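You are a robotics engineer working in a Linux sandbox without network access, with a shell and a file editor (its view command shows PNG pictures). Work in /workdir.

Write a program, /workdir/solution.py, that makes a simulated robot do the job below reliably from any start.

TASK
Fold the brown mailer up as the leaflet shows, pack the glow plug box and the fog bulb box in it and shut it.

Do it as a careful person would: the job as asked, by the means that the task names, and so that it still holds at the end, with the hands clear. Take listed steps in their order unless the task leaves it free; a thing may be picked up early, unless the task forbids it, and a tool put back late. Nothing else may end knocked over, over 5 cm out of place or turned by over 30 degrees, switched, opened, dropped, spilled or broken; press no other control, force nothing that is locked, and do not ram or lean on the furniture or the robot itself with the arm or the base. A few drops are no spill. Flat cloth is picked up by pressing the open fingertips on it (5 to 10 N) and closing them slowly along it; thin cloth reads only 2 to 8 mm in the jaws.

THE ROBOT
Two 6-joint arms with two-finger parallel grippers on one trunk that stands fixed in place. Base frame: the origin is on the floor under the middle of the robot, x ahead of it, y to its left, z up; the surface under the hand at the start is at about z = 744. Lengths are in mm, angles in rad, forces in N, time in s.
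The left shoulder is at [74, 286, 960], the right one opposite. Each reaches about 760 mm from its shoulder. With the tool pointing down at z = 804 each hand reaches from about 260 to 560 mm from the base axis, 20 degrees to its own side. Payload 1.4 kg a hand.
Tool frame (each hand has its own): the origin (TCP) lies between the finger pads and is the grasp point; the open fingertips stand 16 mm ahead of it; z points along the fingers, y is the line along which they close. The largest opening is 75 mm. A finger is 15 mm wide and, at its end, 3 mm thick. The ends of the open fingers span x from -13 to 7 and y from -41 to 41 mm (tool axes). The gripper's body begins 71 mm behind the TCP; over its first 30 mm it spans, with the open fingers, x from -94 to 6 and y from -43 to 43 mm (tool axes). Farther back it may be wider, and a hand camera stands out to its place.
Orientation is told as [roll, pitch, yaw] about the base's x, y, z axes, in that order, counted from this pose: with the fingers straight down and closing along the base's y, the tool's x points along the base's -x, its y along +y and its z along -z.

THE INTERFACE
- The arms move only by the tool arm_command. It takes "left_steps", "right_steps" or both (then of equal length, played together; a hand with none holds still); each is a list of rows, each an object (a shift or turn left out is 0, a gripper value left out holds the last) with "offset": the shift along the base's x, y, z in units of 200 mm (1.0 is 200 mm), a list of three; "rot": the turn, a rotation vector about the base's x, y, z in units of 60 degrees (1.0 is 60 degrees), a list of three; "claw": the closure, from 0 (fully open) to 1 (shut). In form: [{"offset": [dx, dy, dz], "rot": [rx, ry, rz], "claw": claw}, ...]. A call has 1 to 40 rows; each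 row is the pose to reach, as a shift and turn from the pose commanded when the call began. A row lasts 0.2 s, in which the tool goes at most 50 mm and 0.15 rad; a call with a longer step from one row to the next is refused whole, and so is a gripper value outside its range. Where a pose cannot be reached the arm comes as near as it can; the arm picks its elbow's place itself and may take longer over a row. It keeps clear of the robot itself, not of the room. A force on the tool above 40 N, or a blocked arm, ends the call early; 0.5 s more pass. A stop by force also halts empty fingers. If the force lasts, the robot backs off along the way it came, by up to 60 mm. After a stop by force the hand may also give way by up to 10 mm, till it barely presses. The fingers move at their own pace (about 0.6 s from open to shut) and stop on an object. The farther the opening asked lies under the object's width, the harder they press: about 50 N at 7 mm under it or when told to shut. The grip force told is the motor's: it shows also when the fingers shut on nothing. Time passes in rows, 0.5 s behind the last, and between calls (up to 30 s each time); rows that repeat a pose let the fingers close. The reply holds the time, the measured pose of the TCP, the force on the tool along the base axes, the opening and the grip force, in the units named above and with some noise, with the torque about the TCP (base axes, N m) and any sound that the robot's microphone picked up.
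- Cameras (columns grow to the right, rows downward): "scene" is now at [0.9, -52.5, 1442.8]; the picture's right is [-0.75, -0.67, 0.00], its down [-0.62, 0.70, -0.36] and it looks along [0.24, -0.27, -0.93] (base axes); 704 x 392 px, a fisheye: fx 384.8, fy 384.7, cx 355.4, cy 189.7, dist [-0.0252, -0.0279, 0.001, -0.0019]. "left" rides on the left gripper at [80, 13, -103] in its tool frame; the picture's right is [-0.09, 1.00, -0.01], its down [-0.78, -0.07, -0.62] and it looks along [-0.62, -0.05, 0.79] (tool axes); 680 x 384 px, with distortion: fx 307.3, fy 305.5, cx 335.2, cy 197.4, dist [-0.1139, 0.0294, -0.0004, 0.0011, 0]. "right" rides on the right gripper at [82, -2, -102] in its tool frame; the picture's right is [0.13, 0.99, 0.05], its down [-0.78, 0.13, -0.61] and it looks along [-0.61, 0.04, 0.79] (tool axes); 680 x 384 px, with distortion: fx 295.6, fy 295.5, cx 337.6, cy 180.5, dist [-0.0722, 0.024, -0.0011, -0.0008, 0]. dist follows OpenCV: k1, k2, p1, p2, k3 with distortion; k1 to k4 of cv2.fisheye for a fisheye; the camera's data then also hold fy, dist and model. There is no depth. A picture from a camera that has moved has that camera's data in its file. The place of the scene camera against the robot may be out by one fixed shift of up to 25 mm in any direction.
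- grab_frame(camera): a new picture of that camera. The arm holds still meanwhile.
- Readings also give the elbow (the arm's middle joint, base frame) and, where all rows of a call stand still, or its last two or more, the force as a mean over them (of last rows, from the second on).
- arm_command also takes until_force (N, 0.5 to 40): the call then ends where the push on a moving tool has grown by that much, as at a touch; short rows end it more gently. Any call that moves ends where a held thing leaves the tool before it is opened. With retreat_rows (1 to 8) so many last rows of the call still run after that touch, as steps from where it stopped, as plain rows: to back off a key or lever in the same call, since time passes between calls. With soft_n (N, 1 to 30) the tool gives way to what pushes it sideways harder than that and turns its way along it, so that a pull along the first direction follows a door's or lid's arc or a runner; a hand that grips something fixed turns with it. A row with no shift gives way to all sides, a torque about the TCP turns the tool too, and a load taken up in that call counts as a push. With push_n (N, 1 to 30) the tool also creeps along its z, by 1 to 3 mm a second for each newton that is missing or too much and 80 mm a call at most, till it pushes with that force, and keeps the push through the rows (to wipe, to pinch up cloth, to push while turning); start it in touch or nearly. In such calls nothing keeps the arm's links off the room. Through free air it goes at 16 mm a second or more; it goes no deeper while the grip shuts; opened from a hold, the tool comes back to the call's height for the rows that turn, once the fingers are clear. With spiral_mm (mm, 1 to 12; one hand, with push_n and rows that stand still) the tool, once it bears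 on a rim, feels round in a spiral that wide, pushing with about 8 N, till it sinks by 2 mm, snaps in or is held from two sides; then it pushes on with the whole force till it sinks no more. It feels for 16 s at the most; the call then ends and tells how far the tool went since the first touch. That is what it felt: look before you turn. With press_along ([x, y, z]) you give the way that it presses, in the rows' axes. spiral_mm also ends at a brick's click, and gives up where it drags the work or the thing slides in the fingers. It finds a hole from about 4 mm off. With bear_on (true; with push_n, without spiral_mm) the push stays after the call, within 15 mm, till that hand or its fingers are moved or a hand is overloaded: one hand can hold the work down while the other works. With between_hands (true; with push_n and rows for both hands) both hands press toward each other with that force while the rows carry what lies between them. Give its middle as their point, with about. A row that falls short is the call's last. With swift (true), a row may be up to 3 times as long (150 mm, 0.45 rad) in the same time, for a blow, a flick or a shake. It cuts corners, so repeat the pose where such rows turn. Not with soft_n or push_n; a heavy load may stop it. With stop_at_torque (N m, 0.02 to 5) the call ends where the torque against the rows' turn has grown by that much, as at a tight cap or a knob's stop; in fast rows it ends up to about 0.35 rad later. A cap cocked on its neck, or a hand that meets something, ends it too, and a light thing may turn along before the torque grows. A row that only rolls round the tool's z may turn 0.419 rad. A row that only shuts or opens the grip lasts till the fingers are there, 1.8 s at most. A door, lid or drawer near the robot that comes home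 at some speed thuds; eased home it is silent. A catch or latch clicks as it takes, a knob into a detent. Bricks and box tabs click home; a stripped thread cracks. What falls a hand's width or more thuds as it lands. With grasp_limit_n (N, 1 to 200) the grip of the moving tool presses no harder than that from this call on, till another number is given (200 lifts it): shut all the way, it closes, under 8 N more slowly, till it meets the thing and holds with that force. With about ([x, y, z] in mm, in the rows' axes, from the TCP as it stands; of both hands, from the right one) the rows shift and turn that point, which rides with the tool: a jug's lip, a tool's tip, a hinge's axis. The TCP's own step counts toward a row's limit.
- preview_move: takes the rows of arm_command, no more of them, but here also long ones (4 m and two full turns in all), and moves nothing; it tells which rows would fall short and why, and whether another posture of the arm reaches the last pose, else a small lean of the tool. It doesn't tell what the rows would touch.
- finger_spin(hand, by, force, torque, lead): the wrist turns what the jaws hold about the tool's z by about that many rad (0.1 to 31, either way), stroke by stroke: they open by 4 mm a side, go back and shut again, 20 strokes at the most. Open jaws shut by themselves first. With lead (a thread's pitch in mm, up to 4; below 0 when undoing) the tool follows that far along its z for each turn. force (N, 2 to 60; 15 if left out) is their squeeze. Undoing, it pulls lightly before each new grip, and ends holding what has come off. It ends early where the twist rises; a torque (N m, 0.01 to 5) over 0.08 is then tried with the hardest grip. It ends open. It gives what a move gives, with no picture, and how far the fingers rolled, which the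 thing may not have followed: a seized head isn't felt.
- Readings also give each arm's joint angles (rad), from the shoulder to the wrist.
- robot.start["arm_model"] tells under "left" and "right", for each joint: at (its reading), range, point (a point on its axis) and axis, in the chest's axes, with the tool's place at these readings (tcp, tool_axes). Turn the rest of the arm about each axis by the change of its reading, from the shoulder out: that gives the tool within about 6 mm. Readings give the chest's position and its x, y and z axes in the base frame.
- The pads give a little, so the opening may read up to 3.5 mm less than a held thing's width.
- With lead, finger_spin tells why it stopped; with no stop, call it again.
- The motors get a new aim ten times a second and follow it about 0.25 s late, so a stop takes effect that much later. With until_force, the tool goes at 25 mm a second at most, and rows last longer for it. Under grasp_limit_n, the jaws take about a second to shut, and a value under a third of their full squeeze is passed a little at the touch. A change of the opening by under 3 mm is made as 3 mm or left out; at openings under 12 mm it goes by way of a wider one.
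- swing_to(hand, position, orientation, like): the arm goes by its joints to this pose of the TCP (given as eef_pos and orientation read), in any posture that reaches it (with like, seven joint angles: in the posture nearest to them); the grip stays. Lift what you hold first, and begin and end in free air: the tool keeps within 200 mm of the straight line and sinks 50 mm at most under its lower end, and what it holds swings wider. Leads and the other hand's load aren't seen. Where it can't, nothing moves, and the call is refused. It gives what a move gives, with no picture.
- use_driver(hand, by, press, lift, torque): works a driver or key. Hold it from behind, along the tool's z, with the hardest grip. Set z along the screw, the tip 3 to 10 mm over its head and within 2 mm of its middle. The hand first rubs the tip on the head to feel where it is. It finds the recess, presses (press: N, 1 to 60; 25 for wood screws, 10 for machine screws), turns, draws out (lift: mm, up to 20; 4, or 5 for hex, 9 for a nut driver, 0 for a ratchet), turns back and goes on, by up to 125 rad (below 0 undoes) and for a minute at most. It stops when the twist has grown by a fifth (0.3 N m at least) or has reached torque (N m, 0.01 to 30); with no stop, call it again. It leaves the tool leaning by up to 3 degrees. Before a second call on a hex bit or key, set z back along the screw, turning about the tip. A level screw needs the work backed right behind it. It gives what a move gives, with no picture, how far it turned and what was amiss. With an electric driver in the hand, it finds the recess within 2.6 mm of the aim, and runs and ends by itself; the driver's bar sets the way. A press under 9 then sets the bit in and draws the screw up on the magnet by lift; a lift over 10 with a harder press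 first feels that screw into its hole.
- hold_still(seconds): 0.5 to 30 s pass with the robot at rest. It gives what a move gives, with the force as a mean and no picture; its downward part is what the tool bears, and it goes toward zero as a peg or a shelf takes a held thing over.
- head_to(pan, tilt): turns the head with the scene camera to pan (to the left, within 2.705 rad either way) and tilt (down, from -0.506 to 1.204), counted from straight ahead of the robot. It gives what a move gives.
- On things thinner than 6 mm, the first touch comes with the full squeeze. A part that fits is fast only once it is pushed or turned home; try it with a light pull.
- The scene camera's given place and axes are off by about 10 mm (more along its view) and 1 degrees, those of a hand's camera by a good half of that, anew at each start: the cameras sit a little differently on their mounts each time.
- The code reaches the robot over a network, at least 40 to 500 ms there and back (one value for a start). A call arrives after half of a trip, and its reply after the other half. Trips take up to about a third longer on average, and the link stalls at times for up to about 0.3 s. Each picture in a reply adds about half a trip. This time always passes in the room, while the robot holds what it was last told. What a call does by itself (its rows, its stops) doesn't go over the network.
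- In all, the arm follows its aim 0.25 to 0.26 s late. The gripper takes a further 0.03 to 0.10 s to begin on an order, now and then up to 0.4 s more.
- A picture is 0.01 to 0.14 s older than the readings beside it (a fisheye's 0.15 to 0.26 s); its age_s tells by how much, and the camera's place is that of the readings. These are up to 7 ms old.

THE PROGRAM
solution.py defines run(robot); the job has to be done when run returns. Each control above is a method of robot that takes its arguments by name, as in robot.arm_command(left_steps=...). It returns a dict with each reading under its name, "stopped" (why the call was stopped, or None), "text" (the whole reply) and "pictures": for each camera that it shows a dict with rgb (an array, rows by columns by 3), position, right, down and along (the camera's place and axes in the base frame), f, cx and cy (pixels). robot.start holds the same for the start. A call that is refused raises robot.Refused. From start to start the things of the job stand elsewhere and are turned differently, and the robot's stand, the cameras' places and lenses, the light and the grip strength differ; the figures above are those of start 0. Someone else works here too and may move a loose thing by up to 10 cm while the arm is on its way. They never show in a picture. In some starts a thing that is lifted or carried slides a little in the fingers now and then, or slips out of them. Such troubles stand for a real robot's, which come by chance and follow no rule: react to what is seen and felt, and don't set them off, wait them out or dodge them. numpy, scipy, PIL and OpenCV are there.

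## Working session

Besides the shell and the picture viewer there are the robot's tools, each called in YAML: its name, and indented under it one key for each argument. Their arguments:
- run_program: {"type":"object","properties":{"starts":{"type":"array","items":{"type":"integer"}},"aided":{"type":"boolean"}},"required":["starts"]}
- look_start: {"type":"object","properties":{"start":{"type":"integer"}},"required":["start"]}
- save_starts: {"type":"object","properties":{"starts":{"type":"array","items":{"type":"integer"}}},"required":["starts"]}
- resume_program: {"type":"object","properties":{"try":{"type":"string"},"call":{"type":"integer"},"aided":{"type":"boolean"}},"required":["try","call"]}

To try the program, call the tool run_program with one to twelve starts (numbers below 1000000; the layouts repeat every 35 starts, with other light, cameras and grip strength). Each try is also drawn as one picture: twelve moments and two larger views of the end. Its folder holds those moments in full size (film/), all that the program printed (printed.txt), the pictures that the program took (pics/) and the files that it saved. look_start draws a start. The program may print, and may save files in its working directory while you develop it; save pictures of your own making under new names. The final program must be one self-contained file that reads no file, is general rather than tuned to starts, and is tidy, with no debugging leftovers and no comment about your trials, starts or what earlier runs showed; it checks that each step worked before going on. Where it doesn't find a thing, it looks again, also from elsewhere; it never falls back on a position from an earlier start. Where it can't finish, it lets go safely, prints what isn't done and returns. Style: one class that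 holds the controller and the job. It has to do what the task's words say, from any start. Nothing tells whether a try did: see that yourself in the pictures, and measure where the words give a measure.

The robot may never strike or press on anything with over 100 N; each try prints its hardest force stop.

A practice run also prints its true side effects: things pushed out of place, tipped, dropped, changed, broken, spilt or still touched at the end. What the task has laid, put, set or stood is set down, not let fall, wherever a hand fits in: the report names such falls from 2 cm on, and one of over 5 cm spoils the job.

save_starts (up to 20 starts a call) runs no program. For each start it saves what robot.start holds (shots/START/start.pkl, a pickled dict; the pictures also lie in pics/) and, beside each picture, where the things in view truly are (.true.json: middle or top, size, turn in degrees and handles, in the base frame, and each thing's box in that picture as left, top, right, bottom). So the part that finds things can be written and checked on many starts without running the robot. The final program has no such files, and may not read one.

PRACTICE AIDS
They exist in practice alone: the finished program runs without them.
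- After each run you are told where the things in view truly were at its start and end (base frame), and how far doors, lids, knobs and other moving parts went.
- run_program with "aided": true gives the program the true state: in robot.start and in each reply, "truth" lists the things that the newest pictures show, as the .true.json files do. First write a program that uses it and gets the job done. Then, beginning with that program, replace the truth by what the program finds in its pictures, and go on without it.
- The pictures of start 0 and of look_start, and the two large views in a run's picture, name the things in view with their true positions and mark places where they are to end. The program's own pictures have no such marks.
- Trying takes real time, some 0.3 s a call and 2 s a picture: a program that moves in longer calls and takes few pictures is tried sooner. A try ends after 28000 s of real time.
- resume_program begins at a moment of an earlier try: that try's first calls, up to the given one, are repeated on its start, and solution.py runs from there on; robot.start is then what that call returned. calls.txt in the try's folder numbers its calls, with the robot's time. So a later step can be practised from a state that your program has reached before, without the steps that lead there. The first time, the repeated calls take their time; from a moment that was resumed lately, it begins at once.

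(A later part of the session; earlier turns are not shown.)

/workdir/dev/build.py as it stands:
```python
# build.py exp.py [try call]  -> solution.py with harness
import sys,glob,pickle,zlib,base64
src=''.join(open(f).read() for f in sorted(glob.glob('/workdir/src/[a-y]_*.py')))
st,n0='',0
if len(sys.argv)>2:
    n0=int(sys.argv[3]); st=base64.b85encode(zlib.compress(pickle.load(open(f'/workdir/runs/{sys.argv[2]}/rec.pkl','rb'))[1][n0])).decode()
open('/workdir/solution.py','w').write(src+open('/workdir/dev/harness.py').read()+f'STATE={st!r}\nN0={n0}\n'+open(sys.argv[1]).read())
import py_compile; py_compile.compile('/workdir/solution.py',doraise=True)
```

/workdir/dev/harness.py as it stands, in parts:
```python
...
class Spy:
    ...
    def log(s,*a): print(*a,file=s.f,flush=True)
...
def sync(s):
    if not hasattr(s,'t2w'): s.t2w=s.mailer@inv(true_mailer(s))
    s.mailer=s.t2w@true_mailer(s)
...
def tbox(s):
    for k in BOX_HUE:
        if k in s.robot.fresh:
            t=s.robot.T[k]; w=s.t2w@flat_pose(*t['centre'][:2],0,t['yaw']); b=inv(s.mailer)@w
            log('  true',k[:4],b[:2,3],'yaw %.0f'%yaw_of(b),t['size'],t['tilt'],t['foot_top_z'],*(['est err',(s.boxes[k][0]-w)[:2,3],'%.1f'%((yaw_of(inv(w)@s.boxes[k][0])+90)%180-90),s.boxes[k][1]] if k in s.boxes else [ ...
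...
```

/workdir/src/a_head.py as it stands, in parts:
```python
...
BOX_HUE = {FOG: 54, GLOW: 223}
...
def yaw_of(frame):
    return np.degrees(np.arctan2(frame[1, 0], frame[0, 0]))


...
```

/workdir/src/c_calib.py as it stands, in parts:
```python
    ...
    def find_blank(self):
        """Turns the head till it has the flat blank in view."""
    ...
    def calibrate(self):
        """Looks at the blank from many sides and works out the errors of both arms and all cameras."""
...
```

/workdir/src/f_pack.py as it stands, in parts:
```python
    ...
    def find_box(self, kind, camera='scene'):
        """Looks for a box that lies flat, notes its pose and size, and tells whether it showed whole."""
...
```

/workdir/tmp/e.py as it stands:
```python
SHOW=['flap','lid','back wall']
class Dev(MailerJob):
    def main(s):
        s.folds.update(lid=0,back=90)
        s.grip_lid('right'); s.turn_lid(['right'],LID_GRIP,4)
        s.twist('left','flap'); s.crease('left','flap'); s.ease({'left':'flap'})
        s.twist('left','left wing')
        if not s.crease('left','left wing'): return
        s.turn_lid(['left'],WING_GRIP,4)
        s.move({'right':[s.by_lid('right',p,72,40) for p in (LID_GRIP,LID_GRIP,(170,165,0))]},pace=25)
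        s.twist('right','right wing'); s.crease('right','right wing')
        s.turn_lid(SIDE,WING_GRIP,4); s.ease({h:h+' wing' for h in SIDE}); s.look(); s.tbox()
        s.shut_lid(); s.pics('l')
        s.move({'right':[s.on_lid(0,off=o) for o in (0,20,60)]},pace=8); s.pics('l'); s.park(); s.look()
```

View /workdir/tmp/a.png

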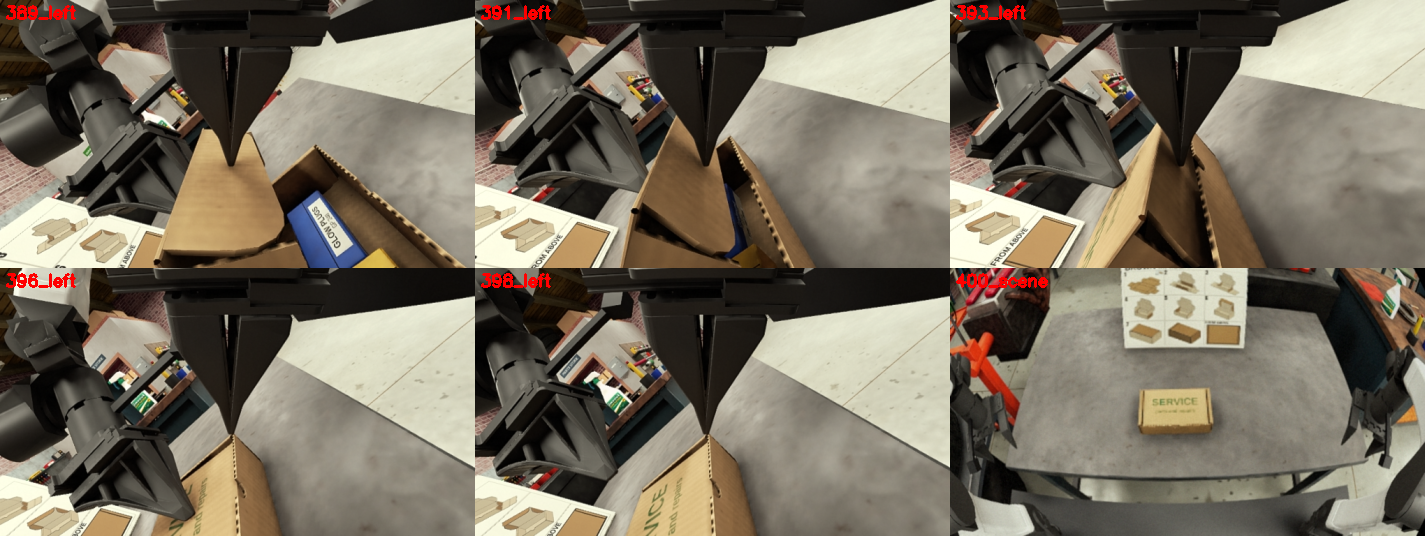

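```bash
cd /workdir; cp tmp/e.py tmp/e068.py; cat tmp/survey.py | head -30; python3 tmp/survey.py | cut -c1-150
```

```text
import pickle, json, numpy as np, cv2
ims=[]
for s in range(35):
    d=pickle.load(open(f'shots/{s}/start.pkl','rb'))
    T={}
    for c in ['scene','left','right']:
        for t in json.load(open(f'shots/{s}/pics/000_{c}.true.json'))['things']: T[t['name']]=t
    m=T.get('brown mailer')
    bw=T.get('brown mailer back wall'); fw=T.get('brown mailer front wall')
    if bw: v=np.array(bw['centre'])-m['centre']
    elif fw: v=np.array(m['centre'])-fw['centre']
    else: v=[np.nan,np.nan]; m=m or {'centre':None,'size':None}
    g=T.get('glow plug box',{}); f=T.get('fog bulb box',{})
    print(s,m['centre'],m['size'],'back dir %.0f'%np.degrees(np.arctan2(v[1],v[0])),'| G',g.get('centre'),g.get('size'),g.get('yaw'),'| F',f.get('centre'),f.get('size'),f.get('yaw'),[k for k in T if 'mailer' not in k and 'box' not in k], T.get('brown mailer inside',{}).get('size'))
    im=d['pictures']['scene']['rgb'][:,:,::-1].copy()
    cv2.putText(im,str(s),(10,40),0,1.3,(0,0,255),3)
    ims.append(cv2.resize(im,(528,294),interpolation=cv2.INTER_AREA))
ims.append(ims[0]*0)
for k in range(3):
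    cv2.imwrite(f'tmp/sheet{k}.png',np.vstack([np.hstack(ims[k*12+r*3:k*12+r*3+3]) for r in range(4)]))
0 [440.0, -80.0, 746.0] [196.0, 113.0, 3.0] back dir 46 | G [275.0, -486.0, 757.0] [93.0, 42.0, 25.0] -98.0 | F [416.0, 191.0, 758.0] [78.0, 40.0, 28.
1 [331.0, -201.0, 740.0] [196.0, 113.0, 3.0] back dir -118 | G [271.0, -552.0, 752.0] [104.0, 47.0, 28.0] -102.0 | F [442.0, 83.0, 753.0] [72.0, 36.0,
2 [477.0, 58.0, 750.0] [196.0, 113.0, 3.0] back dir nan | G [550.0, -215.0, 761.0] [103.0, 46.0, 25.0] -134.0 | F [429.0, 381.0, 761.0] [71.0, 36.0, 2
3 [441.0, -128.0, 742.0] [196.0, 113.0, 3.0] back dir -8 | G [361.0, 242.0, 752.0] [103.0, 47.0, 24.0] 27.0 | F [452.0, -389.0, 755.0] [78.0, 39.0, 30
4 [480.0, -11.0, 735.0] [196.0, 113.0, 3.0] back dir nan | G [597.0, 233.0, 747.0] [103.0, 46.0, 26.0] -138.0 | F [406.0, -289.0, 747.0] [71.0, 36.0, 
5 [391.0, -142.0, 748.0] [196.0, 113.0, 3.0] back dir -91 | G [214.0, -415.0, 759.0] [95.0, 43.0, 25.0] -144.0 | F [615.0, 74.0, 760.0] [70.0, 35.0, 2
6 [442.0, 80.0, 747.0] [196.0, 113.0, 3.0] back dir nan | G [469.0, -201.0, 758.0] [95.0, 43.0, 25.0] 140.0 | F [303.0, 317.0, 759.0] [71.0, 36.0, 26.
7 [391.0, -89.0, 747.0] [196.0, 113.0, 3.0] back dir 13 | G [381.0, 216.0, 758.0] [104.0, 47.0, 25.0] 24.0 | F [411.0, -465.0, 759.0] [74.0, 37.0, 27.
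8 [452.0, -93.0, 745.0] [196.0, 113.0, 3.0] back dir 52 | G [510.0, 354.0, 756.0] [104.0, 47.0, 24.0] -24.0 | F [373.0, -400.0, 757.0] [80.0, 41.0, 28
9 [363.0, 35.0, 742.0] [196.0, 113.0, 3.0] back dir 6 | G [418.0, -255.0, 753.0] [97.0, 44.0, 24.0] -132.0 | F [499.0, 424.0, 755.0] [72.0, 36.0, 28.0
10 [429.0, -73.0, 749.0] [196.0, 113.0, 3.0] back dir 0 | G [341.0, -331.0, 760.0] [99.0, 45.0, 24.0] 115.0 | F [407.0, 386.0, 761.0] [72.0, 37.0, 27.
11 [488.0, -73.0, 734.0] [196.0, 113.0, 3.0] back dir 114 | G [489.0, 276.0, 746.0] [107.0, 48.0, 28.0] 76.0 | F [549.0, -307.0, 746.0] [73.0, 37.0, 2
12 [364.0, 80.0, 749.0] [196.0, 113.0, 3.0] back dir 0 | G [472.0, 490.0, 761.0] [97.0, 44.0, 25.0] 23.0 | F [522.0, -243.0, 763.0] [76.0, 39.0, 30.0]
13 [372.0, 133.0, 740.0] [196.0, 113.0, 3.0] back dir -22 | G [412.0, 588.0, 751.0] [95.0, 43.0, 25.0] 84.0 | F [545.0, -161.0, 753.0] [69.0, 35.0, 30
14 [501.0, 24.0, 741.0] [196.0, 113.0, 3.0] back dir 101 | G [425.0, 344.0, 752.0] [103.0, 46.0, 26.0] 22.0 | F [317.0, -209.0, 753.0] [73.0, 37.0, 27
15 [483.0, -48.0, 734.0] [196.0, 113.0, 3.0] back dir 131 | G [474.0, 339.0, 746.0] [99.0, 44.0, 26.0] 42.0 | F [488.0, -274.0, 746.0] [76.0, 38.0, 26
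16 [426.0, -49.0, 737.0] [196.0, 113.0, 3.0] back dir -8 | G [521.0, 287.0, 750.0] [102.0, 46.0, 27.0] -20.0 | F [460.0, -373.0, 751.0] [78.0, 39.0, 3
17 [468.0, 93.0, 744.0] [196.0, 113.0, 3.0] back dir -27 | G [427.0, 344.0, 755.0] [95.0, 43.0, 26.0] -98.0 | F [669.0, -229.0, 756.0] [80.0, 41.0, 28
18 [415.0, 36.0, 742.0] [196.0, 113.0, 3.0] back dir -102 | G [532.0, -288.0, 754.0] [102.0, 46.0, 26.0] -128.0 | F [503.0, 293.0, 754.0] [77.0, 39.0,
19 [379.0, 104.0, 746.0] [196.0, 113.0, 3.0] back dir nan | G [560.0, 350.0, 758.0] [103.0, 47.0, 27.0] -36.0 | F [503.0, -117.0, 759.0] [70.0, 35.0, 
20 [431.0, 46.0, 736.0] [196.0, 113.0, 3.0] back dir 87 | G [312.0, -133.0, 748.0] [99.0, 45.0, 28.0] 84.0 | F [229.0, 276.0, 748.0] [79.0, 40.0, 28.0
21 [407.0, -47.0, 751.0] [196.0, 113.0, 3.0] back dir -132 | G [428.0, 212.0, 762.0] [97.0, 44.0, 24.0] -118.0 | F [461.0, -366.0, 764.0] [72.0, 36.0,
22 [457.0, 199.0, 734.0] [196.0, 113.0, 3.0] back dir -89 | G [381.0, 423.0, 746.0] [98.0, 44.0, 27.0] -67.0 | F [614.0, -132.0, 746.0] [78.0, 39.0, 2
23 [496.0, 146.0, 746.0] [196.0, 113.0, 3.0] back dir nan | G [424.0, 424.0, 757.0] [92.0, 42.0, 26.0] -119.0 | F [618.0, -119.0, 758.0] [76.0, 39.0, 
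24 [433.0, -140.0, 744.0] [196.0, 113.0, 3.0] back dir nan | G [579.0, 254.0, 757.0] [106.0, 48.0, 28.0] -174.0 | F [450.0, -390.0, 757.0] [77.0, 39.0
25 [363.0, 59.0, 735.0] [196.0, 113.0, 3.0] back dir 46 | G [365.0, 366.0, 747.0] [95.0, 43.0, 27.0] -4.0 | F [421.0, -236.0, 749.0] [79.0, 40.0, 30.0
26 [480.0, -37.0, 742.0] [196.0, 113.0, 3.0] back dir 68 | G [433.0, -273.0, 754.0] [93.0, 42.0, 27.0] 112.0 | F [493.0, 328.0, 754.0] [75.0, 38.0, 27
27 [409.0, -192.0, 739.0] [196.0, 113.0, 3.0] back dir -11 | G [550.0, 66.0, 750.0] [102.0, 46.0, 25.0] -171.0 | F [222.0, -417.0, 751.0] [73.0, 37.0,
28 [478.0, 106.0, 739.0] [196.0, 113.0, 3.0] back dir -107 | G [527.0, -344.0, 750.0] [106.0, 48.0, 24.0] -35.0 | F [350.0, 380.0, 751.0] [71.0, 36.0,
29 [410.0, -109.0, 742.0] [196.0, 113.0, 3.0] back dir 108 | G [415.0, 352.0, 754.0] [95.0, 43.0, 26.0] -29.0 | F [326.0, -336.0, 755.0] [75.0, 38.0, 
30 [382.0, 126.0, 735.0] [196.0, 113.0, 3.0] back dir -35 | G [318.0, 349.0, 748.0] [103.0, 46.0, 28.0] 107.0 | F [450.0, -249.0, 747.0] [72.0, 36.0, 
31 [496.0, -99.0, 740.0] [196.0, 113.0, 3.0] back dir nan | G [343.0, -334.0, 752.0] [100.0, 45.0, 27.0] 164.0 | F [550.0, 162.0, 752.0] [77.0, 39.0, 
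32 [285.0, 114.0, 748.0] [196.0, 113.0, 3.0] back dir 14 | G [276.0, 410.0, 759.0] [93.0, 42.0, 25.0] -169.0 | F [336.0, -245.0, 761.0] [72.0, 37.0, 3
33 [456.0, 67.0, 740.0] [196.0, 113.0, 3.0] back dir -83 | G [358.0, -353.0, 752.0] [101.0, 45.0, 27.0] -92.0 | F [316.0, 233.0, 751.0] [70.0, 35.0, 2
34 [430.0, -95.0, 744.0] [196.0, 113.0, 3.0] back dir nan | G [399.0, -393.0, 756.0] [104.0, 47.0, 26.0] 30.0 | F [671.0, 24.0, 757.0] [79.0, 40.0, 29
```

```bash
cd /workdir && cat > tmp/e.py <<'E'
SHOW=[]
class Dev(MailerJob):
    def main(s):
        s.find_blank(); ok=s.calibrate(); s.sync()
        log('CAL',ok,s.mailer[:3,3],'%.0f'%yaw_of(s.mailer),'t2w',s.t2w[:3,3],'%.1f'%yaw_of(s.t2w))
        for k in BOX_HUE: s.find_box(k)
        s.tbox()
E
python3 dev/build.py tmp/e.py
```

```text
(no output)
```

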